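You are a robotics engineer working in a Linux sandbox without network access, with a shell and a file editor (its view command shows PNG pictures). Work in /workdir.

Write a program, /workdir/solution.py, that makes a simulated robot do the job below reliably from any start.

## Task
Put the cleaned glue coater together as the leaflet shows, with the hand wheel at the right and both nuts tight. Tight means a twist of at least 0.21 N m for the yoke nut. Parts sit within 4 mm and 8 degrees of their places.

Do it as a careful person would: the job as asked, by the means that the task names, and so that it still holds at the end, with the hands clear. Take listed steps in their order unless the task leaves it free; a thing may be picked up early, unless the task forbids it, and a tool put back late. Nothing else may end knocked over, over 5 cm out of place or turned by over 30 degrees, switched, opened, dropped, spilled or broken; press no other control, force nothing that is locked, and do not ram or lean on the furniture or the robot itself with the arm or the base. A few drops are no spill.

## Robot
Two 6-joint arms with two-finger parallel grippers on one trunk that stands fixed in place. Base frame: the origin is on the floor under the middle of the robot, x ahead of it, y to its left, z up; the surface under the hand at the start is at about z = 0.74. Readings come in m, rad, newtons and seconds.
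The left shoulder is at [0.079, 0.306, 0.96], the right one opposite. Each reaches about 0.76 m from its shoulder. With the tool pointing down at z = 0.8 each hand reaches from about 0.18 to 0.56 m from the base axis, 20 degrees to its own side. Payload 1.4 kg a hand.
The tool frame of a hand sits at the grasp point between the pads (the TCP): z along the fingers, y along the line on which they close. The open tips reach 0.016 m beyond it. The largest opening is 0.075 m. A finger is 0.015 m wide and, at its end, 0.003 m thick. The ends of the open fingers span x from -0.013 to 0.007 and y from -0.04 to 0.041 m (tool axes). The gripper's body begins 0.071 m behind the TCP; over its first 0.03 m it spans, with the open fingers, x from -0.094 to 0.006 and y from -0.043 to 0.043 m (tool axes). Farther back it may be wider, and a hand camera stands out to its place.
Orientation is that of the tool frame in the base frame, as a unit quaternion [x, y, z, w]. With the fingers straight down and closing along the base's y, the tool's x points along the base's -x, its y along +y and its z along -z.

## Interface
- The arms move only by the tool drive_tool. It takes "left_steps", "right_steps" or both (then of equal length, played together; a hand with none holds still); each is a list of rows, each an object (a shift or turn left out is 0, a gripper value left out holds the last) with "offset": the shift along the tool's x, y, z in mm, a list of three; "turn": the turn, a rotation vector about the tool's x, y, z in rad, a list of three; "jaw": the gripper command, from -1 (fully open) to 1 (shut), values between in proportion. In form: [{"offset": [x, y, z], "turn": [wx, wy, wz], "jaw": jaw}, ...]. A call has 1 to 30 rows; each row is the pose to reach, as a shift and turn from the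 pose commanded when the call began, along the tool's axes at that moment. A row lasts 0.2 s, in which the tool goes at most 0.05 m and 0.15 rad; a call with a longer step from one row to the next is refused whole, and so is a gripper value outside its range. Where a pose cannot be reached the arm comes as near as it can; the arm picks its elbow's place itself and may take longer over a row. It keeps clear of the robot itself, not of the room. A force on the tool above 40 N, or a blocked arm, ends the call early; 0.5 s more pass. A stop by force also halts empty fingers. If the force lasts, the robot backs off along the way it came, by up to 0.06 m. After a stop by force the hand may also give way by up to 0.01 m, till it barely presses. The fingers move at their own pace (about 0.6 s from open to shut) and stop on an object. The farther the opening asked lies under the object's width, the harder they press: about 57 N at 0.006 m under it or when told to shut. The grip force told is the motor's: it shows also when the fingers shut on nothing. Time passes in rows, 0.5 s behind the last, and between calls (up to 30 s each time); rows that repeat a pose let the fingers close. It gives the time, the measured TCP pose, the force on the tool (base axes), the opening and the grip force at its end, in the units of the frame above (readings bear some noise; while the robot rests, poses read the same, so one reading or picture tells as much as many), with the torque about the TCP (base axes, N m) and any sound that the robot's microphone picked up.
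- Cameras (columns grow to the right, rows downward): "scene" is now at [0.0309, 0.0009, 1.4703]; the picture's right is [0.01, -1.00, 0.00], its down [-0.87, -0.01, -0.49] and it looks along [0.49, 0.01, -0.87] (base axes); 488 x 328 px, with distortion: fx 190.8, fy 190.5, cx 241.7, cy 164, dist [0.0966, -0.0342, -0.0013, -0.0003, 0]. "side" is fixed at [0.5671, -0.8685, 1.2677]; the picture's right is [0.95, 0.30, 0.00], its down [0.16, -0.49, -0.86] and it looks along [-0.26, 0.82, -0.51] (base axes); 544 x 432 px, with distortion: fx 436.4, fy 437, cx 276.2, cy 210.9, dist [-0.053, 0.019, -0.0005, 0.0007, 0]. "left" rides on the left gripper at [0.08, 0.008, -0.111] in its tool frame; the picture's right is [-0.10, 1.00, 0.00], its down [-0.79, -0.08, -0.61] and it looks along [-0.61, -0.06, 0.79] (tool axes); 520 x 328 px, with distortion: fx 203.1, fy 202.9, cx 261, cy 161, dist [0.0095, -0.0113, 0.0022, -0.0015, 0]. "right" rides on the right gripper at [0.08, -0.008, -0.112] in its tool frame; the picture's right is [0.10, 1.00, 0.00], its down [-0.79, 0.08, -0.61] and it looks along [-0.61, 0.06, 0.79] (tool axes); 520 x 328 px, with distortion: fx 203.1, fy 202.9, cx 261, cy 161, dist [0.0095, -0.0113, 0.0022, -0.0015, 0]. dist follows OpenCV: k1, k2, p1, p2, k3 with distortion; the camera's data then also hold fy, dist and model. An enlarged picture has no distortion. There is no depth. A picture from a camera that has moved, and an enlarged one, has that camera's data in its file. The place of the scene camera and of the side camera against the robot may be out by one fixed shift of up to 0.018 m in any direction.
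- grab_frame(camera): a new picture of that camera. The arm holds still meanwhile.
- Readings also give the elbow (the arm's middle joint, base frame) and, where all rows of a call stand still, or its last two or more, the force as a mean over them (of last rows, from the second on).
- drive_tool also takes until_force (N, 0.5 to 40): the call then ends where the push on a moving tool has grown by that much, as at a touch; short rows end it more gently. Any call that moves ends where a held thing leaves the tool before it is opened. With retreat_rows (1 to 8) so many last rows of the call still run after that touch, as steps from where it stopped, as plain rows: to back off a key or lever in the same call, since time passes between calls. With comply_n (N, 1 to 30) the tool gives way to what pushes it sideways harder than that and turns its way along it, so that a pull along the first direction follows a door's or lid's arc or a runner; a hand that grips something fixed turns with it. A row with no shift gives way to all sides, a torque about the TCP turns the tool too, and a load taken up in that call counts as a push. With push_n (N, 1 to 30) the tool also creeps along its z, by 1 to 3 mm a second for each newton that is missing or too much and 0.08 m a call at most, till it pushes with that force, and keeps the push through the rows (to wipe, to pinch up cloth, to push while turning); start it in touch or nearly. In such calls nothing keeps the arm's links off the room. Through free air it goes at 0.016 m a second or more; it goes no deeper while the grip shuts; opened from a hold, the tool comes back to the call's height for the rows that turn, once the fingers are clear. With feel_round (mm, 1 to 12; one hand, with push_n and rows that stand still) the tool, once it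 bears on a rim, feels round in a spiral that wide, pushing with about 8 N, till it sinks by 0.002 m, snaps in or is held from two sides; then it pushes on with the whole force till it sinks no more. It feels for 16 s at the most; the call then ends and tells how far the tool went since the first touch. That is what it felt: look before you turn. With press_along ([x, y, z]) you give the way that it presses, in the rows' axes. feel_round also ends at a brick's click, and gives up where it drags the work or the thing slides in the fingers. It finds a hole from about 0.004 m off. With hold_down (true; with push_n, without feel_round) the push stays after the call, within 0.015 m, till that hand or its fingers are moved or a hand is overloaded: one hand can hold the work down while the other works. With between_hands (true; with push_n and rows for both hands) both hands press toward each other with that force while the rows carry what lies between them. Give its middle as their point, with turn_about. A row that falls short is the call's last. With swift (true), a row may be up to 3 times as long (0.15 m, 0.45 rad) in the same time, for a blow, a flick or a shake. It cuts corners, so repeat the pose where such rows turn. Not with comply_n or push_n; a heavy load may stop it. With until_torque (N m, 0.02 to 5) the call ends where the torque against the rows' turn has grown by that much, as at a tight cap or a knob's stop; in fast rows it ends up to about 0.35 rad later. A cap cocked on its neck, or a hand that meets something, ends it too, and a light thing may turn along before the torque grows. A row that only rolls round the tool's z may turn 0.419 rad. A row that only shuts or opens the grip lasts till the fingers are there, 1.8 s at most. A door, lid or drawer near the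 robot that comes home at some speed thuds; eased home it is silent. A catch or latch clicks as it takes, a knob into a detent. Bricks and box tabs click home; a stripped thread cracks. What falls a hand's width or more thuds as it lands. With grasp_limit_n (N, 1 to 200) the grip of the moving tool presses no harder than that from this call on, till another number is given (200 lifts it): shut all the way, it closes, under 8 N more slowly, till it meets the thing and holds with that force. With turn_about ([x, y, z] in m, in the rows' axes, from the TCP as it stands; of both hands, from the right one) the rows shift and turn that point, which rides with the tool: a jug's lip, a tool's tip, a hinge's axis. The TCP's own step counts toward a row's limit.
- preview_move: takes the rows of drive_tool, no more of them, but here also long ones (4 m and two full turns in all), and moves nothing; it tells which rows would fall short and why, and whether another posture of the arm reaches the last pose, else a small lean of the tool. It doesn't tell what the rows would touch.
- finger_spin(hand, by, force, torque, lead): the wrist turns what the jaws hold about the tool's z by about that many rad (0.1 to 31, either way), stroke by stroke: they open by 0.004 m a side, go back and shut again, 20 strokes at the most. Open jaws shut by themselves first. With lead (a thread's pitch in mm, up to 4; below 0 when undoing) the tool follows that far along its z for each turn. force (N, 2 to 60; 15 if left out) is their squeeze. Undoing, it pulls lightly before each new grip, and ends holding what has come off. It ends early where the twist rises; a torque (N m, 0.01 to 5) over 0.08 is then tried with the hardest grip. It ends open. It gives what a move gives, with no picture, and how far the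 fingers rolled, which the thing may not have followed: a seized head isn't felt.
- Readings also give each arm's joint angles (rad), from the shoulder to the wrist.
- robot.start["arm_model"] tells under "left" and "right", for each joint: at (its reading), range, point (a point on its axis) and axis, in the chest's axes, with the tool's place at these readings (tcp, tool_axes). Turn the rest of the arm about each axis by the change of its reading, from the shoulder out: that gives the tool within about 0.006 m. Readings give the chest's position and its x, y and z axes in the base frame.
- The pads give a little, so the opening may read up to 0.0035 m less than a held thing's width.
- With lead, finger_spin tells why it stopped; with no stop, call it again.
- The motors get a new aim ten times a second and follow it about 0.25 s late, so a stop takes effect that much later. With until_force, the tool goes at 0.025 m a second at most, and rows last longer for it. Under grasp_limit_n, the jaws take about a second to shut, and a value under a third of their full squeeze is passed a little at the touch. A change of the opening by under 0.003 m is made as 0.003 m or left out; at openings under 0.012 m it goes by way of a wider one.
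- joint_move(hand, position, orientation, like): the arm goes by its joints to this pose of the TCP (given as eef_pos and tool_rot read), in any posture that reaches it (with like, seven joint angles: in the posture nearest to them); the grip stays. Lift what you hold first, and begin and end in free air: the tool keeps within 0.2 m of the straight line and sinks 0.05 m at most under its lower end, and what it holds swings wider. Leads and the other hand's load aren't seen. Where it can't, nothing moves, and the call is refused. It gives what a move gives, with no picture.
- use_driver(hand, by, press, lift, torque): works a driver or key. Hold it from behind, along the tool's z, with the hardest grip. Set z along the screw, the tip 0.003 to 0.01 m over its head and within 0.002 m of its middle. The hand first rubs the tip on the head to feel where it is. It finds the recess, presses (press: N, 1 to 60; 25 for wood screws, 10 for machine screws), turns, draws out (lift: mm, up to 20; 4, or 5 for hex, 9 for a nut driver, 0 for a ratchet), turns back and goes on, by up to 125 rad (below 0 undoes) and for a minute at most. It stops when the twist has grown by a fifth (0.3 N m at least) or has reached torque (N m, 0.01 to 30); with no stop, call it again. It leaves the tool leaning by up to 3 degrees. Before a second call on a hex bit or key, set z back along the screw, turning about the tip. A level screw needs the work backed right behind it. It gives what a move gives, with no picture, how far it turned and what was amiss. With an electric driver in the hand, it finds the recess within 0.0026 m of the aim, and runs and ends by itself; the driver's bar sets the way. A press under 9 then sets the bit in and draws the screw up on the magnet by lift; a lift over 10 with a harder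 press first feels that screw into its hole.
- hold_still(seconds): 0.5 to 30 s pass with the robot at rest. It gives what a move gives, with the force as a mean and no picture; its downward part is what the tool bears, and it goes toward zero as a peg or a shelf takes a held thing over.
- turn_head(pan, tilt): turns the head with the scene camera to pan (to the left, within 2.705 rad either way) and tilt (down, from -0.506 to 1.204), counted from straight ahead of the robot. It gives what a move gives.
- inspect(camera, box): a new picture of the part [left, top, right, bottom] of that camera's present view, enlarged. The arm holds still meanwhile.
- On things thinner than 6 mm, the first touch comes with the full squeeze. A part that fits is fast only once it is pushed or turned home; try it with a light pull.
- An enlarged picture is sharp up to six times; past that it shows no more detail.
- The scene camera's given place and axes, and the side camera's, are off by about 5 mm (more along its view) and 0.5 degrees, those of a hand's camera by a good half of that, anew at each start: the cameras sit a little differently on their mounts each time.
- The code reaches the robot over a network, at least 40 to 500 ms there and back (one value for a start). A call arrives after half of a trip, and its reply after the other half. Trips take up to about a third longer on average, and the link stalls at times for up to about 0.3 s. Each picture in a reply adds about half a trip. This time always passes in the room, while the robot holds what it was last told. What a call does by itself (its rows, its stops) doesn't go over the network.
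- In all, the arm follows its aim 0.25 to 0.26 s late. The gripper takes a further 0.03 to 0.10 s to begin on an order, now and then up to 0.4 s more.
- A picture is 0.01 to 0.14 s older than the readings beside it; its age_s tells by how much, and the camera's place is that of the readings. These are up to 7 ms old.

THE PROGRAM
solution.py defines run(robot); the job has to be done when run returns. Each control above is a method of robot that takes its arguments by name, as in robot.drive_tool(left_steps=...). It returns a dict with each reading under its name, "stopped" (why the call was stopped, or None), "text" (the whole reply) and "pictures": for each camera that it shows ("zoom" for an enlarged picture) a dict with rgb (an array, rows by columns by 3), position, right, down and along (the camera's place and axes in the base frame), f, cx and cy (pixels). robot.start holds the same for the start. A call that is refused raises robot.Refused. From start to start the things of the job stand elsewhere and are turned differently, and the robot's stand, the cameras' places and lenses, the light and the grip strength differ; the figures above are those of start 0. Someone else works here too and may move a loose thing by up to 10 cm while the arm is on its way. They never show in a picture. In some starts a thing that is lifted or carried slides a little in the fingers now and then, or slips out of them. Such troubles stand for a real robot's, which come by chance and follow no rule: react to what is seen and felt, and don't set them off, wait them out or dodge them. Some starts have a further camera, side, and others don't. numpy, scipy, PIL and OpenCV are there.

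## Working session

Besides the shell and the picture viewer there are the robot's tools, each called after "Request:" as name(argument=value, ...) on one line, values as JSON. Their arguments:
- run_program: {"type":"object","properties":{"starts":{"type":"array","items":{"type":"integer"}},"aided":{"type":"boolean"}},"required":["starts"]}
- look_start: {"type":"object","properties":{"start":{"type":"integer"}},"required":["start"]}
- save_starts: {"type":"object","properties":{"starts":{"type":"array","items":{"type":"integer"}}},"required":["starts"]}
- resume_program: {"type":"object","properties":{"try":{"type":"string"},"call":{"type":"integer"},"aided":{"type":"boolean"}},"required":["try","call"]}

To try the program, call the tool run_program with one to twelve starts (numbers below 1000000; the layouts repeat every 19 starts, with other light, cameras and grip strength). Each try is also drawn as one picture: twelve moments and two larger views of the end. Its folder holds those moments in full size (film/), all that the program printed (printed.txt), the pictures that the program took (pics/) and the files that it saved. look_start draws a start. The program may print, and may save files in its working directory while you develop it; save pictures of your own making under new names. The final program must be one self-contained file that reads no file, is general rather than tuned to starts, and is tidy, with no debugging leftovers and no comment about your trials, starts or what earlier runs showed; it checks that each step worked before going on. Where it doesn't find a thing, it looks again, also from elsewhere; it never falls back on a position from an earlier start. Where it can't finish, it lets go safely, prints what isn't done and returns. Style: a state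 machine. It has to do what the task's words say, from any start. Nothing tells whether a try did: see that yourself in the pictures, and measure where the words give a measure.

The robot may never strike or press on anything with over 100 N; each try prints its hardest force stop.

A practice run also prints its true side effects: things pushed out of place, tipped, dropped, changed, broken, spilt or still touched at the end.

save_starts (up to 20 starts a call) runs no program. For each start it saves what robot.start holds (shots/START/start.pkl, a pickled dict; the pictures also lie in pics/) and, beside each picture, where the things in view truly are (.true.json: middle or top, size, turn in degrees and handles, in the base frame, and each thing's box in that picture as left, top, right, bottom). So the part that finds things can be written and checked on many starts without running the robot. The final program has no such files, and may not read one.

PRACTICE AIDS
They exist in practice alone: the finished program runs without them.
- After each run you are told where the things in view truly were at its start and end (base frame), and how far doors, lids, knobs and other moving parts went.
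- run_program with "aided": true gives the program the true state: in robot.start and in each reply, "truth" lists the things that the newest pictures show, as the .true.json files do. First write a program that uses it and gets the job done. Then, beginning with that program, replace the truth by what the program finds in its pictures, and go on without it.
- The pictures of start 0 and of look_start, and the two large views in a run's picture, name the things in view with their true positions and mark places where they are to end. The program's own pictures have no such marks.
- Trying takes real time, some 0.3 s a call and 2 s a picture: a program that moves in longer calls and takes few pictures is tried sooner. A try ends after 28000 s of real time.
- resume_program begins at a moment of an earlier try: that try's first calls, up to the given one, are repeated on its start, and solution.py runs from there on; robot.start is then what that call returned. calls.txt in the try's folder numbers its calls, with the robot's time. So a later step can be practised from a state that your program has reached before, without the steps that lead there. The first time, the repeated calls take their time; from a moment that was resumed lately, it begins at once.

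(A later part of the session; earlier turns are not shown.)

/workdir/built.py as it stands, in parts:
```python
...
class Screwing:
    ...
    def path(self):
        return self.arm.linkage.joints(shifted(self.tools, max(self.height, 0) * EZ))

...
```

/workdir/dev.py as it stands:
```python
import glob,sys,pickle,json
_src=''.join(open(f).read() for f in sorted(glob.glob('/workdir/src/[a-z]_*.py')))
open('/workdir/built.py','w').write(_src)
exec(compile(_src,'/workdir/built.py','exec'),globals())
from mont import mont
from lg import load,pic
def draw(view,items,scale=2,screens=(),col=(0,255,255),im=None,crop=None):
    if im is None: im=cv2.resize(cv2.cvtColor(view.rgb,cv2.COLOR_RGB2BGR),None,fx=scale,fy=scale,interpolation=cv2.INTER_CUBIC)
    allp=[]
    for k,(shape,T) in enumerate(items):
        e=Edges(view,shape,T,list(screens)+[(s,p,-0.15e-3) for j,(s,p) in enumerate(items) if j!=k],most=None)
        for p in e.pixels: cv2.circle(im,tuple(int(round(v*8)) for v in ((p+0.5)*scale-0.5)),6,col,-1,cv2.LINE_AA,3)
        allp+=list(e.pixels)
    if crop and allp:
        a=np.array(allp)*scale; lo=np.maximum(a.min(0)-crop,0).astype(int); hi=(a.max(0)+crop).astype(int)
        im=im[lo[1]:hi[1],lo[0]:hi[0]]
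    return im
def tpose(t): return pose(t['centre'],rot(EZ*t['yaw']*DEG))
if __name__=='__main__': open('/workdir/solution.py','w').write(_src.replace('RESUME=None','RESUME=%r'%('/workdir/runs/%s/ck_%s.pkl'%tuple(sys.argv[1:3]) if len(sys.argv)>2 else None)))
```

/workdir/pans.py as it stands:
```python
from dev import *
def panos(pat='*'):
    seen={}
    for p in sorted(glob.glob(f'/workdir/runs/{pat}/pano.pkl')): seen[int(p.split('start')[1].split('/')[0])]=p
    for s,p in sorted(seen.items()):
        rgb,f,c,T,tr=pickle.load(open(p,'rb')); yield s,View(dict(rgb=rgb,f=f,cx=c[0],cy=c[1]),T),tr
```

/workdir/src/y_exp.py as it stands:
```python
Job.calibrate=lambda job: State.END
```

Request:
run_program(starts=[21,22,24,25,26,27,29,31,32,33,34,35], aided=true)

```text
start 21: the program ran to its end; ended at 13 s after 18 calls; force stops 0; side effects: none; picture: runs/024_start21/film.png
truly, at the start (base frame, m): coater frame middle [0.505, 0.025, 0.814], turned -94.0 degrees; glue trough middle [0.314, 0.438, 0.76], turned -52.0 degrees; feed table middle [0.321, 0.262, 0.773], turned -124.0 degrees; steel roller middle [0.426, 0.304, 0.777], turned -90.0 degrees; rubber roller middle [0.506, 0.315, 0.777], turned -90.0 degrees; yoke middle [0.58, 0.305, 0.761], turned -90.0 degrees; lower bearing middle [0.37, -0.286, 0.757], turned 170.0 degrees; middle bearing middle [0.376, -0.475, 0.756], turned 28.0 degrees; upper bearing middle [0.418, -0.418, 0.761], turned 86.0 degrees; spring sleeve middle [0.359, -0.232, 0.759], turned -166.0 degrees; lower bearing middle [0.454, -0.107, 0.75], turned 114.0 degrees; middle bearing middle [0.424, -0.245, 0.77], turned -76.0 degrees; upper bearing middle [0.46, -0.372, 0.761], turned -10.0 degrees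; spring sleeve middle [0.508, -0.273, 0.759], turned -54.0 degrees; yoke nut middle [0.7, -0.329, 0.748], turned 146.0 degrees; yoke nut middle [0.618, -0.379, 0.757], turned 162.0 degrees
truly, at the end (base frame, m): coater frame middle [0.505, 0.025, 0.814], turned -94.0 degrees; glue trough middle [0.314, 0.438, 0.76], turned -52.0 degrees; feed table middle [0.321, 0.262, 0.773], turned -124.0 degrees; steel roller middle [0.426, 0.304, 0.777], turned -90.0 degrees; rubber roller middle [0.506, 0.315, 0.777], turned -90.0 degrees; yoke middle [0.58, 0.305, 0.761], turned -90.0 degrees; lower bearing middle [0.37, -0.286, 0.757], turned 170.0 degrees; middle bearing middle [0.376, -0.475, 0.756], turned 28.0 degrees; upper bearing middle [0.418, -0.418, 0.761], turned 86.0 degrees; spring sleeve middle [0.359, -0.232, 0.759], turned -166.0 degrees; lower bearing middle [0.454, -0.107, 0.75], turned 114.0 degrees; middle bearing middle [0.424, -0.245, 0.77], turned -76.0 degrees; upper bearing middle [0.46, -0.372, 0.761], turned -10.0 degrees; spring sleeve middle [0.508, -0.273, 0.759], turned -54.0 degrees; yoke nut middle [0.7, -0.329, 0.748], turned 146.0 degrees; yoke nut middle [0.618, -0.379, 0.757], turned 162.0 degrees

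start 22: the program ran to its end; ended at 14 s after 21 calls; force stops 0; side effects: none; picture: runs/024_start22/film.png
truly, at the start (base frame, m): coater frame middle [0.537, 0.065, 0.814], turned 80.0 degrees; glue trough middle [0.385, 0.437, 0.76], turned -91.0 degrees; feed table middle [0.36, 0.261, 0.773], turned -122.0 degrees; steel roller middle [0.479, 0.359, 0.777], turned -91.0 degrees; rubber roller middle [0.559, 0.368, 0.777], turned -91.0 degrees; yoke middle [0.633, 0.357, 0.761], turned -91.0 degrees; lower bearing middle [0.351, -0.303, 0.757], turned -178.0 degrees; middle bearing middle [0.345, -0.216, 0.77], turned 65.0 degrees; upper bearing middle [0.546, -0.197, 0.761], turned 151.0 degrees; spring sleeve middle [0.439, -0.297, 0.759], turned 8.0 degrees; lower bearing middle [0.487, -0.122, 0.757], turned 71.0 degrees; middle bearing middle [0.452, -0.184, 0.77], turned -153.0 degrees; upper bearing middle [0.563, -0.273, 0.761], turned 113.0 degrees; spring sleeve middle [0.482, -0.332, 0.759], turned -93.0 degrees; yoke nut middle [0.748, -0.216, 0.748], turned 156.0 degrees; yoke nut middle [0.759, -0.305, 0.748], turned -104.0 degrees
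truly, at the end (base frame, m): coater frame middle [0.537, 0.065, 0.814], turned 80.0 degrees; glue trough middle [0.385, 0.437, 0.76], turned -91.0 degrees; feed table middle [0.36, 0.261, 0.773], turned -122.0 degrees; steel roller middle [0.479, 0.359, 0.777], turned -91.0 degrees; rubber roller middle [0.559, 0.368, 0.777], turned -91.0 degrees; yoke middle [0.633, 0.357, 0.761], turned -91.0 degrees; lower bearing middle [0.351, -0.303, 0.757], turned -178.0 degrees; middle bearing middle [0.345, -0.216, 0.77], turned 65.0 degrees; upper bearing middle [0.546, -0.197, 0.761], turned 151.0 degrees; spring sleeve middle [0.439, -0.297, 0.759], turned 8.0 degrees; lower bearing middle [0.487, -0.122, 0.757], turned 71.0 degrees; middle bearing middle [0.452, -0.184, 0.77], turned -153.0 degrees; upper bearing middle [0.563, -0.273, 0.761], turned 113.0 degrees; spring sleeve middle [0.482, -0.332, 0.759], turned -93.0 degrees; yoke nut middle [0.748, -0.216, 0.748], turned 156.0 degrees; yoke nut middle [0.759, -0.305, 0.748], turned -104.0 degrees

start 24: the program ran to its end; ended at 24 s after 21 calls; force stops 0; side effects: none; picture: runs/024_start24/film.png
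truly, at the start (base frame, m): coater frame middle [0.508, 0.062, 0.814], turned -103.0 degrees; glue trough middle [0.38, 0.43, 0.76], turned -90.0 degrees; feed table middle [0.361, 0.292, 0.773], turned 8.0 degrees; steel roller middle [0.476, 0.354, 0.777], turned -90.0 degrees; rubber roller middle [0.556, 0.365, 0.777], turned -90.0 degrees; yoke middle [0.63, 0.355, 0.761], turned -90.0 degrees; lower bearing middle [0.571, -0.383, 0.757], turned -97.0 degrees; middle bearing middle [0.365, -0.268, 0.77], turned 43.0 degrees; upper bearing middle [0.392, -0.368, 0.761], turned -24.0 degrees; spring sleeve middle [0.344, -0.137, 0.759], turned -39.0 degrees; lower bearing middle [0.546, -0.096, 0.757], turned -118.0 degrees; middle bearing middle [0.471, -0.365, 0.77], turned -38.0 degrees; upper bearing middle [0.447, -0.278, 0.761], turned 119.0 degrees; spring sleeve middle [0.558, -0.259, 0.759], turned -38.0 degrees; yoke nut middle [0.681, -0.172, 0.752], turned -71.0 degrees; yoke nut middle [0.761, -0.206, 0.748], turned -145.0 degrees
truly, at the end (base frame, m): coater frame middle [0.508, 0.062, 0.814], turned -103.0 degrees; glue trough middle [0.38, 0.43, 0.76], turned -90.0 degrees; feed table middle [0.361, 0.292, 0.773], turned 8.0 degrees; steel roller middle [0.476, 0.354, 0.777], turned -90.0 degrees; rubber roller middle [0.556, 0.365, 0.777], turned -90.0 degrees; yoke middle [0.63, 0.355, 0.761], turned -90.0 degrees; lower bearing middle [0.571, -0.383, 0.757], turned -97.0 degrees; middle bearing middle [0.365, -0.268, 0.77], turned 43.0 degrees; upper bearing middle [0.392, -0.368, 0.761], turned -24.0 degrees; spring sleeve middle [0.344, -0.137, 0.759], turned -39.0 degrees; lower bearing middle [0.546, -0.096, 0.757], turned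 -118.0 degrees; middle bearing middle [0.471, -0.365, 0.77], turned -38.0 degrees; upper bearing middle [0.447, -0.278, 0.761], turned 119.0 degrees; spring sleeve middle [0.558, -0.259, 0.759], turned -38.0 degrees; yoke nut middle [0.681, -0.172, 0.752], turned -71.0 degrees; yoke nut middle [0.761, -0.206, 0.748], turned -145.0 degrees

start 25: the program ran to its end; ended at 13 s after 21 calls; force stops 0; side effects: none; picture: runs/024_start25/film.png
truly, at the start (base frame, m): coater frame middle [0.544, 0.006, 0.814], turned 14.0 degrees; glue trough middle [0.359, 0.468, 0.756], turned -135.0 degrees; feed table middle [0.375, 0.158, 0.773], turned 145.0 degrees; steel roller middle [0.479, 0.275, 0.777], turned -84.0 degrees; rubber roller middle [0.558, 0.294, 0.777], turned -84.0 degrees; yoke middle [0.633, 0.292, 0.761], turned -84.0 degrees; lower bearing middle [0.329, -0.244, 0.757], turned -38.0 degrees; middle bearing middle [0.624, -0.432, 0.77], turned 127.0 degrees; upper bearing middle [0.329, -0.363, 0.761], turned -144.0 degrees; spring sleeve middle [0.382, -0.249, 0.759], turned -114.0 degrees; lower bearing middle [0.519, -0.205, 0.757], turned -41.0 degrees; middle bearing middle [0.396, -0.206, 0.77], turned 50.0 degrees; upper bearing middle [0.539, -0.379, 0.761], turned 27.0 degrees; spring sleeve middle [0.459, -0.337, 0.759], turned -61.0 degrees; yoke nut middle [0.638, -0.205, 0.757], turned -82.0 degrees; yoke nut middle [0.608, -0.378, 0.757], turned -156.0 degrees
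truly, at the end (base frame, m): coater frame middle [0.544, 0.006, 0.814], turned 14.0 degrees; glue trough middle [0.359, 0.468, 0.756], turned -135.0 degrees; feed table middle [0.375, 0.158, 0.773], turned 145.0 degrees; steel roller middle [0.479, 0.275, 0.777], turned -84.0 degrees; rubber roller middle [0.558, 0.294, 0.777], turned -84.0 degrees; yoke middle [0.633, 0.292, 0.761], turned -84.0 degrees; lower bearing middle [0.329, -0.244, 0.757], turned -38.0 degrees; middle bearing middle [0.624, -0.432, 0.77], turned 127.0 degrees; upper bearing middle [0.329, -0.363, 0.761], turned -144.0 degrees; spring sleeve middle [0.382, -0.249, 0.759], turned -114.0 degrees; lower bearing middle [0.519, -0.205, 0.757], turned -41.0 degrees; middle bearing middle [0.396, -0.206, 0.77], turned 50.0 degrees; upper bearing middle [0.539, -0.379, 0.761], turned 27.0 degrees; spring sleeve middle [0.459, -0.337, 0.759], turned -61.0 degrees; yoke nut middle [0.638, -0.205, 0.757], turned -82.0 degrees; yoke nut middle [0.608, -0.378, 0.757], turned -156.0 degrees

start 26: the program ran to its end; ended at 14 s after 21 calls; force stops 0; side effects: none; picture: runs/024_start26/film.png
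truly, at the start (base frame, m): coater frame middle [0.474, 0.114, 0.814], turned -80.0 degrees; glue trough middle [0.318, 0.427, 0.76], turned 7.0 degrees; feed table middle [0.339, 0.209, 0.757], turned -150.0 degrees; steel roller middle [0.426, 0.404, 0.777], turned -90.0 degrees; rubber roller middle [0.506, 0.415, 0.777], turned -90.0 degrees; yoke middle [0.58, 0.405, 0.761], turned -90.0 degrees; lower bearing middle [0.38, -0.323, 0.757], turned 33.0 degrees; middle bearing middle [0.31, -0.329, 0.77], turned -108.0 degrees; upper bearing middle [0.303, -0.187, 0.761], turned -1.0 degrees; spring sleeve middle [0.279, -0.097, 0.75], turned -30.0 degrees; lower bearing middle [0.439, -0.112, 0.757], turned -31.0 degrees; middle bearing middle [0.498, -0.335, 0.77], turned -70.0 degrees; upper bearing middle [0.498, -0.18, 0.761], turned -143.0 degrees; spring sleeve middle [0.414, -0.184, 0.759], turned 10.0 degrees; yoke nut middle [0.613, -0.171, 0.757], turned 49.0 degrees; yoke nut middle [0.602, -0.298, 0.757], turned -104.0 degrees
truly, at the end (base frame, m): coater frame middle [0.474, 0.114, 0.814], turned -80.0 degrees; glue trough middle [0.318, 0.427, 0.76], turned 7.0 degrees; feed table middle [0.339, 0.209, 0.757], turned -150.0 degrees; steel roller middle [0.426, 0.404, 0.777], turned -90.0 degrees; rubber roller middle [0.506, 0.415, 0.777], turned -90.0 degrees; yoke middle [0.58, 0.405, 0.761], turned -90.0 degrees; lower bearing middle [0.38, -0.323, 0.757], turned 33.0 degrees; middle bearing middle [0.31, -0.329, 0.77], turned -108.0 degrees; upper bearing middle [0.303, -0.187, 0.761], turned -1.0 degrees; spring sleeve middle [0.279, -0.097, 0.75], turned -30.0 degrees; lower bearing middle [0.439, -0.112, 0.757], turned -31.0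 degrees; middle bearing middle [0.498, -0.335, 0.77], turned -70.0 degrees; upper bearing middle [0.498, -0.18, 0.761], turned -143.0 degrees; spring sleeve middle [0.414, -0.184, 0.759], turned 10.0 degrees; yoke nut middle [0.613, -0.171, 0.757], turned 49.0 degrees; yoke nut middle [0.602, -0.298, 0.757], turned -104.0 degrees

start 27: the program ran to its end; ended at 19 s after 21 calls; force stops 0; side effects: none; picture: runs/024_start27/film.png
truly, at the start (base frame, m): coater frame middle [0.559, -0.006, 0.814], turned 150.0 degrees; glue trough middle [0.43, 0.38, 0.76], turned -90.0 degrees; feed table middle [0.393, 0.189, 0.773], turned 86.0 degrees; steel roller middle [0.526, 0.304, 0.777], turned -90.0 degrees; rubber roller middle [0.606, 0.315, 0.777], turned -90.0 degrees; yoke middle [0.68, 0.305, 0.761], turned -90.0 degrees; lower bearing middle [0.409, -0.183, 0.757], turned -167.0 degrees; middle bearing middle [0.563, -0.468, 0.75], turned -102.0 degrees; upper bearing middle [0.421, -0.383, 0.761], turned 135.0 degrees; spring sleeve middle [0.401, -0.231, 0.759], turned -88.0 degrees; lower bearing middle [0.545, -0.149, 0.757], turned 67.0 degrees; middle bearing middle [0.517, -0.258, 0.77], turned -113.0 degrees; upper bearing middle [0.506, -0.363, 0.761], turned 174.0 degrees; spring sleeve middle [0.609, -0.312, 0.759], turned 89.0 degrees; yoke nut middle [0.687, -0.215, 0.757], turned -64.0 degrees; yoke nut middle [0.768, -0.301, 0.748], turned -73.0 degrees
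truly, at the end (base frame, m): coater frame middle [0.559, -0.006, 0.814], turned 150.0 degrees; glue trough middle [0.43, 0.38, 0.76], turned -90.0 degrees; feed table middle [0.393, 0.189, 0.773], turned 86.0 degrees; steel roller middle [0.526, 0.304, 0.777], turned -90.0 degrees; rubber roller middle [0.606, 0.315, 0.777], turned -90.0 degrees; yoke middle [0.68, 0.305, 0.761], turned -90.0 degrees; lower bearing middle [0.409, -0.183, 0.757], turned -167.0 degrees; middle bearing middle [0.563, -0.468, 0.75], turned -102.0 degrees; upper bearing middle [0.421, -0.383, 0.761], turned 135.0 degrees; spring sleeve middle [0.401, -0.231, 0.759], turned -88.0 degrees; lower bearing middle [0.545, -0.149, 0.757], turned 67.0 degrees; middle bearing middle [0.517, -0.258, 0.77], turned -113.0 degrees; upper bearing middle [0.506, -0.363, 0.761], turned 174.0 degrees; spring sleeve middle [0.609, -0.312, 0.759], turned 89.0 degrees; yoke nut middle [0.687, -0.215, 0.757], turned -64.0 degrees; yoke nut middle [0.768, -0.301, 0.748], turned -73.0 degrees

start 29: the program ran to its end; ended at 18 s after 21 calls; force stops 0; side effects: none; picture: runs/024_start29/film.png
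truly, at the start (base frame, m): coater frame middle [0.508, 0.06, 0.814], turned -83.0 degrees; glue trough middle [0.365, 0.421, 0.76], turned -115.0 degrees; feed table middle [0.396, 0.259, 0.773], turned 60.0 degrees; steel roller middle [0.478, 0.376, 0.777], turned -88.0 degrees; rubber roller middle [0.557, 0.39, 0.777], turned -88.0 degrees; yoke middle [0.632, 0.383, 0.761], turned -88.0 degrees; lower bearing middle [0.455, -0.169, 0.757], turned -55.0 degrees; middle bearing middle [0.342, -0.203, 0.77], turned -4.0 degrees; upper bearing middle [0.384, -0.294, 0.761], turned -49.0 degrees; spring sleeve middle [0.533, -0.402, 0.747], turned -16.0 degrees; lower bearing middle [0.538, -0.085, 0.757], turned -40.0 degrees; middle bearing middle [0.515, -0.195, 0.77], turned -90.0 degrees; upper bearing middle [0.492, -0.301, 0.761], turned -125.0 degrees; spring sleeve middle [0.584, -0.329, 0.759], turned -106.0 degrees; yoke nut middle [0.575, -0.209, 0.757], turned -125.0 degrees; yoke nut middle [0.657, -0.229, 0.757], turned -9.0 degrees
truly, at the end (base frame, m): coater frame middle [0.508, 0.06, 0.814], turned -83.0 degrees; glue trough middle [0.365, 0.421, 0.76], turned -115.0 degrees; feed table middle [0.396, 0.259, 0.773], turned 60.0 degrees; steel roller middle [0.478, 0.376, 0.777], turned -88.0 degrees; rubber roller middle [0.557, 0.39, 0.777], turned -88.0 degrees; yoke middle [0.632, 0.383, 0.761], turned -88.0 degrees; lower bearing middle [0.455, -0.169, 0.757], turned -55.0 degrees; middle bearing middle [0.342, -0.203, 0.77], turned -4.0 degrees; upper bearing middle [0.384, -0.294, 0.761], turned -49.0 degrees; spring sleeve middle [0.533, -0.402, 0.747], turned -16.0 degrees; lower bearing middle [0.538, -0.085, 0.757], turned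 -40.0 degrees; middle bearing middle [0.515, -0.195, 0.77], turned -90.0 degrees; upper bearing middle [0.492, -0.301, 0.761], turned -125.0 degrees; spring sleeve middle [0.584, -0.329, 0.759], turned -106.0 degrees; yoke nut middle [0.575, -0.209, 0.757], turned -125.0 degrees; yoke nut middle [0.657, -0.229, 0.757], turned -9.0 degrees

start 31: the program ran to its end; ended at 18 s after 18 calls; force stops 0; side effects: none; picture: runs/024_start31/film.png
truly, at the start (base frame, m): coater frame middle [0.555, 0.015, 0.814], turned -90.0 degrees; glue trough middle [0.374, 0.444, 0.76], turned 104.0 degrees; feed table middle [0.37, 0.126, 0.769], turned 102.0 degrees; steel roller middle [0.48, 0.325, 0.777], turned -87.0 degrees; rubber roller middle [0.559, 0.34, 0.777], turned -87.0 degrees; yoke middle [0.634, 0.334, 0.761], turned -87.0 degrees; lower bearing middle [0.531, -0.43, 0.757], turned 99.0 degrees; middle bearing middle [0.343, -0.199, 0.77], turned 53.0 degrees; upper bearing middle [0.417, -0.232, 0.761], turned 85.0 degrees; spring sleeve middle [0.466, -0.243, 0.759], turned -39.0 degrees; lower bearing middle [0.525, -0.154, 0.757], turned 110.0 degrees; middle bearing middle [0.366, -0.341, 0.77], turned -151.0 degrees; upper bearing middle [0.48, -0.316, 0.761], turned 72.0 degrees; spring sleeve middle [0.524, -0.326, 0.759], turned -128.0 degrees; yoke nut middle [0.634, -0.177, 0.757], turned -10.0 degrees; yoke nut middle [0.641, -0.233, 0.757], turned 18.0 degrees
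truly, at the end (base frame, m): coater frame middle [0.555, 0.015, 0.814], turned -90.0 degrees; glue trough middle [0.374, 0.444, 0.76], turned 104.0 degrees; feed table middle [0.37, 0.126, 0.769], turned 102.0 degrees; steel roller middle [0.48, 0.325, 0.777], turned -87.0 degrees; rubber roller middle [0.559, 0.34, 0.777], turned -87.0 degrees; yoke middle [0.634, 0.334, 0.761], turned -87.0 degrees; lower bearing middle [0.531, -0.43, 0.757], turned 99.0 degrees; middle bearing middle [0.343, -0.199, 0.77], turned 53.0 degrees; upper bearing middle [0.417, -0.232, 0.761], turned 85.0 degrees; spring sleeve middle [0.466, -0.243, 0.759], turned -39.0 degrees; lower bearing middle [0.525, -0.154, 0.757], turned 110.0 degrees; middle bearing middle [0.366, -0.341, 0.77], turned -151.0 degrees; upper bearing middle [0.48, -0.316, 0.761], turned 72.0 degrees; spring sleeve middle [0.524, -0.326, 0.759], turned -128.0 degrees; yoke nut middle [0.634, -0.177, 0.757], turned -10.0 degrees; yoke nut middle [0.641, -0.233, 0.757], turned 18.0 degrees

start 32: the program ran to its end; ended at 15 s after 18 calls; force stops 0; side effects: none; picture: runs/024_start32/film.png
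truly, at the start (base frame, m): coater frame middle [0.567, 0.008, 0.814], turned -173.0 degrees; glue trough middle [0.407, 0.406, 0.76], turned -87.0 degrees; feed table middle [0.429, 0.2, 0.773], turned -108.0 degrees; steel roller middle [0.531, 0.307, 0.777], turned -85.0 degrees; rubber roller middle [0.61, 0.325, 0.777], turned -85.0 degrees; yoke middle [0.685, 0.321, 0.761], turned -85.0 degrees; lower bearing middle [0.549, -0.232, 0.757], turned 138.0 degrees; middle bearing middle [0.406, -0.349, 0.77], turned 166.0 degrees; upper bearing middle [0.41, -0.405, 0.761], turned -173.0 degrees; spring sleeve middle [0.466, -0.405, 0.759], turned 99.0 degrees; lower bearing middle [0.524, -0.144, 0.757], turned 5.0 degrees; middle bearing middle [0.405, -0.263, 0.77], turned 120.0 degrees; upper bearing middle [0.584, -0.398, 0.761], turned -38.0 degrees; spring sleeve middle [0.503, -0.281, 0.759], turned -93.0 degrees; yoke nut middle [0.685, -0.231, 0.757], turned 65.0 degrees; yoke nut middle [0.708, -0.375, 0.757], turned -101.0 degrees
truly, at the end (base frame, m): coater frame middle [0.567, 0.008, 0.814], turned -173.0 degrees; glue trough middle [0.407, 0.406, 0.76], turned -87.0 degrees; feed table middle [0.429, 0.2, 0.773], turned -108.0 degrees; steel roller middle [0.531, 0.307, 0.777], turned -85.0 degrees; rubber roller middle [0.61, 0.325, 0.777], turned -85.0 degrees; yoke middle [0.685, 0.321, 0.761], turned -85.0 degrees; lower bearing middle [0.549, -0.232, 0.757], turned 138.0 degrees; middle bearing middle [0.406, -0.349, 0.77], turned 166.0 degrees; upper bearing middle [0.41, -0.405, 0.761], turned -173.0 degrees; spring sleeve middle [0.466, -0.405, 0.759], turned 99.0 degrees; lower bearing middle [0.524, -0.144, 0.757], turned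 5.0 degrees; middle bearing middle [0.405, -0.263, 0.77], turned 120.0 degrees; upper bearing middle [0.584, -0.398, 0.761], turned -38.0 degrees; spring sleeve middle [0.503, -0.281, 0.759], turned -93.0 degrees; yoke nut middle [0.685, -0.231, 0.757], turned 65.0 degrees; yoke nut middle [0.708, -0.375, 0.757], turned -101.0 degrees

start 33: the program ran to its end; ended at 18 s after 21 calls; force stops 0; side effects: none; picture: runs/024_start33/film.png
truly, at the start (base frame, m): coater frame middle [0.541, 0.049, 0.814], turned -16.0 degrees; glue trough middle [0.392, 0.521, 0.758], turned 169.0 degrees; feed table middle [0.394, 0.156, 0.757], turned -176.0 degrees; steel roller middle [0.478, 0.352, 0.777], turned -91.0 degrees; rubber roller middle [0.558, 0.361, 0.777], turned -91.0 degrees; yoke middle [0.632, 0.349, 0.761], turned -91.0 degrees; lower bearing middle [0.355, -0.142, 0.757], turned -10.0 degrees; middle bearing middle [0.341, -0.226, 0.77], turned -7.0 degrees; upper bearing middle [0.51, -0.415, 0.75], turned 67.0 degrees; spring sleeve middle [0.597, -0.4, 0.75], turned 136.0 degrees; lower bearing middle [0.481, -0.131, 0.757], turned 6.0 degrees; middle bearing middle [0.373, -0.31, 0.77], turned 69.0 degrees; upper bearing middle [0.453, -0.289, 0.761], turned 140.0 degrees; spring sleeve middle [0.571, -0.272, 0.759], turned 21.0 degrees; yoke nut middle [0.726, -0.182, 0.748], turned 148.0 degrees; yoke nut middle [0.598, -0.335, 0.757], turned 18.0 degrees
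truly, at the end (base frame, m): coater frame middle [0.541, 0.049, 0.814], turned -16.0 degrees; glue trough middle [0.392, 0.521, 0.758], turned 169.0 degrees; feed table middle [0.394, 0.156, 0.757], turned -176.0 degrees; steel roller middle [0.478, 0.352, 0.777], turned -91.0 degrees; rubber roller middle [0.558, 0.361, 0.777], turned -91.0 degrees; yoke middle [0.632, 0.349, 0.761], turned -91.0 degrees; lower bearing middle [0.355, -0.142, 0.757], turned -10.0 degrees; middle bearing middle [0.341, -0.226, 0.77], turned -7.0 degrees; upper bearing middle [0.51, -0.415, 0.75], turned 67.0 degrees; spring sleeve middle [0.597, -0.4, 0.75], turned 136.0 degrees; lower bearing middle [0.481, -0.131, 0.757], turned 6.0 degrees; middle bearing middle [0.373, -0.31, 0.77], turned 69.0 degrees; upper bearing middle [0.453, -0.289, 0.761], turned 140.0 degrees; spring sleeve middle [0.571, -0.272, 0.759], turned 21.0 degrees; yoke nut middle [0.726, -0.182, 0.748], turned 148.0 degrees; yoke nut middle [0.598, -0.335, 0.757], turned 18.0 degrees

start 34: the program ran to its end; ended at 14 s after 21 calls; force stops 0; side effects: none; picture: runs/024_start34/film.png
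truly, at the start (base frame, m): coater frame middle [0.55, 0.053, 0.814], turned 156.0 degrees; glue trough middle [0.367, 0.51, 0.76], turned 166.0 degrees; feed table middle [0.346, 0.266, 0.773], turned -120.0 degrees; steel roller middle [0.477, 0.357, 0.777], turned -91.0 degrees; rubber roller middle [0.557, 0.366, 0.777], turned -91.0 degrees; yoke middle [0.631, 0.355, 0.761], turned -91.0 degrees; lower bearing middle [0.393, -0.227, 0.757], turned 133.0 degrees; middle bearing middle [0.332, -0.217, 0.77], turned 155.0 degrees; upper bearing middle [0.49, -0.215, 0.761], turned 1.0 degrees; spring sleeve middle [0.337, -0.142, 0.759], turned -48.0 degrees; lower bearing middle [0.488, -0.157, 0.757], turned 123.0 degrees; middle bearing middle [0.608, -0.377, 0.77], turned 140.0 degrees; upper bearing middle [0.461, -0.359, 0.761], turned 7.0 degrees; spring sleeve middle [0.496, -0.304, 0.759], turned -116.0 degrees; yoke nut middle [0.607, -0.202, 0.757], turned 86.0 degrees; yoke nut middle [0.639, -0.253, 0.757], turned -39.0 degrees
truly, at the end (base frame, m): coater frame middle [0.55, 0.053, 0.814], turned 156.0 degrees; glue trough middle [0.367, 0.51, 0.76], turned 166.0 degrees; feed table middle [0.346, 0.266, 0.773], turned -120.0 degrees; steel roller middle [0.477, 0.357, 0.777], turned -91.0 degrees; rubber roller middle [0.557, 0.366, 0.777], turned -91.0 degrees; yoke middle [0.631, 0.355, 0.761], turned -91.0 degrees; lower bearing middle [0.393, -0.227, 0.757], turned 133.0 degrees; middle bearing middle [0.332, -0.217, 0.77], turned 155.0 degrees; upper bearing middle [0.49, -0.215, 0.761], turned 1.0 degrees; spring sleeve middle [0.337, -0.142, 0.759], turned -48.0 degrees; lower bearing middle [0.488, -0.157, 0.757], turned 123.0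 degrees; middle bearing middle [0.608, -0.377, 0.77], turned 140.0 degrees; upper bearing middle [0.461, -0.359, 0.761], turned 7.0 degrees; spring sleeve middle [0.496, -0.304, 0.759], turned -116.0 degrees; yoke nut middle [0.607, -0.202, 0.757], turned 86.0 degrees; yoke nut middle [0.639, -0.253, 0.757], turned -39.0 degrees

start 35: the program ran to its end; ended at 19 s after 21 calls; force stops 0; side effects: none; picture: runs/024_start35/film.png
truly, at the start (base frame, m): coater frame middle [0.563, 0.014, 0.814], turned -149.0 degrees; glue trough middle [0.43, 0.38, 0.76], turned -90.0 degrees; feed table middle [0.411, 0.222, 0.773], turned -173.0 degrees; steel roller middle [0.526, 0.304, 0.777], turned -90.0 degrees; rubber roller middle [0.606, 0.315, 0.777], turned -90.0 degrees; yoke middle [0.68, 0.305, 0.761], turned -90.0 degrees; lower bearing middle [0.509, -0.174, 0.757], turned 14.0 degrees; middle bearing middle [0.44, -0.475, 0.756], turned -179.0 degrees; upper bearing middle [0.455, -0.268, 0.761], turned 62.0 degrees; spring sleeve middle [0.436, -0.173, 0.759], turned 100.0 degrees; lower bearing middle [0.565, -0.175, 0.757], turned -90.0 degrees; middle bearing middle [0.444, -0.308, 0.77], turned 93.0 degrees; upper bearing middle [0.539, -0.41, 0.761], turned 58.0 degrees; spring sleeve middle [0.509, -0.318, 0.759], turned -64.0 degrees; yoke nut middle [0.626, -0.228, 0.757], turned -97.0 degrees; yoke nut middle [0.793, -0.265, 0.748], turned 136.0 degrees
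truly, at the end (base frame, m): coater frame middle [0.563, 0.014, 0.814], turned -149.0 degrees; glue trough middle [0.43, 0.38, 0.76], turned -90.0 degrees; feed table middle [0.411, 0.222, 0.773], turned -173.0 degrees; steel roller middle [0.526, 0.304, 0.777], turned -90.0 degrees; rubber roller middle [0.606, 0.315, 0.777], turned -90.0 degrees; yoke middle [0.68, 0.305, 0.761], turned -90.0 degrees; lower bearing middle [0.509, -0.174, 0.757], turned 14.0 degrees; middle bearing middle [0.44, -0.475, 0.756], turned -179.0 degrees; upper bearing middle [0.455, -0.268, 0.761], turned 62.0 degrees; spring sleeve middle [0.436, -0.173, 0.759], turned 100.0 degrees; lower bearing middle [0.565, -0.175, 0.757], turned -90.0 degrees; middle bearing middle [0.444, -0.308, 0.77], turned 93.0 degrees; upper bearing middle [0.539, -0.41, 0.761], turned 58.0 degrees; spring sleeve middle [0.509, -0.318, 0.759], turned -64.0 degrees; yoke nut middle [0.626, -0.228, 0.757], turned -97.0 degrees; yoke nut middle [0.793, -0.265, 0.748], turned 136.0 degrees
```

```bash
cd /workdir; rm src/y_exp.py; cat > /tmp/m.py <<'E'
import sys; sys.path.insert(0,'/workdir')
from pans import *
ims=[]
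for s,v,tr in panos():
    if s<21 : continue
    im=cv2.cvtColor(v.rgb,cv2.COLOR_RGB2BGR); im=cv2.resize(im,(660,330),interpolation=cv2.INTER_AREA); cv2.putText(im,str(s),(5,20),0,0.7,(0,255,255),2); ims.append(im)
cv2.imwrite('/workdir/v/a.png',np.vstack([np.hstack(ims[k:k+3]) for k in range(0,12,3)]))
E
python3 /tmp/m.py
```

```text
(no output)
```

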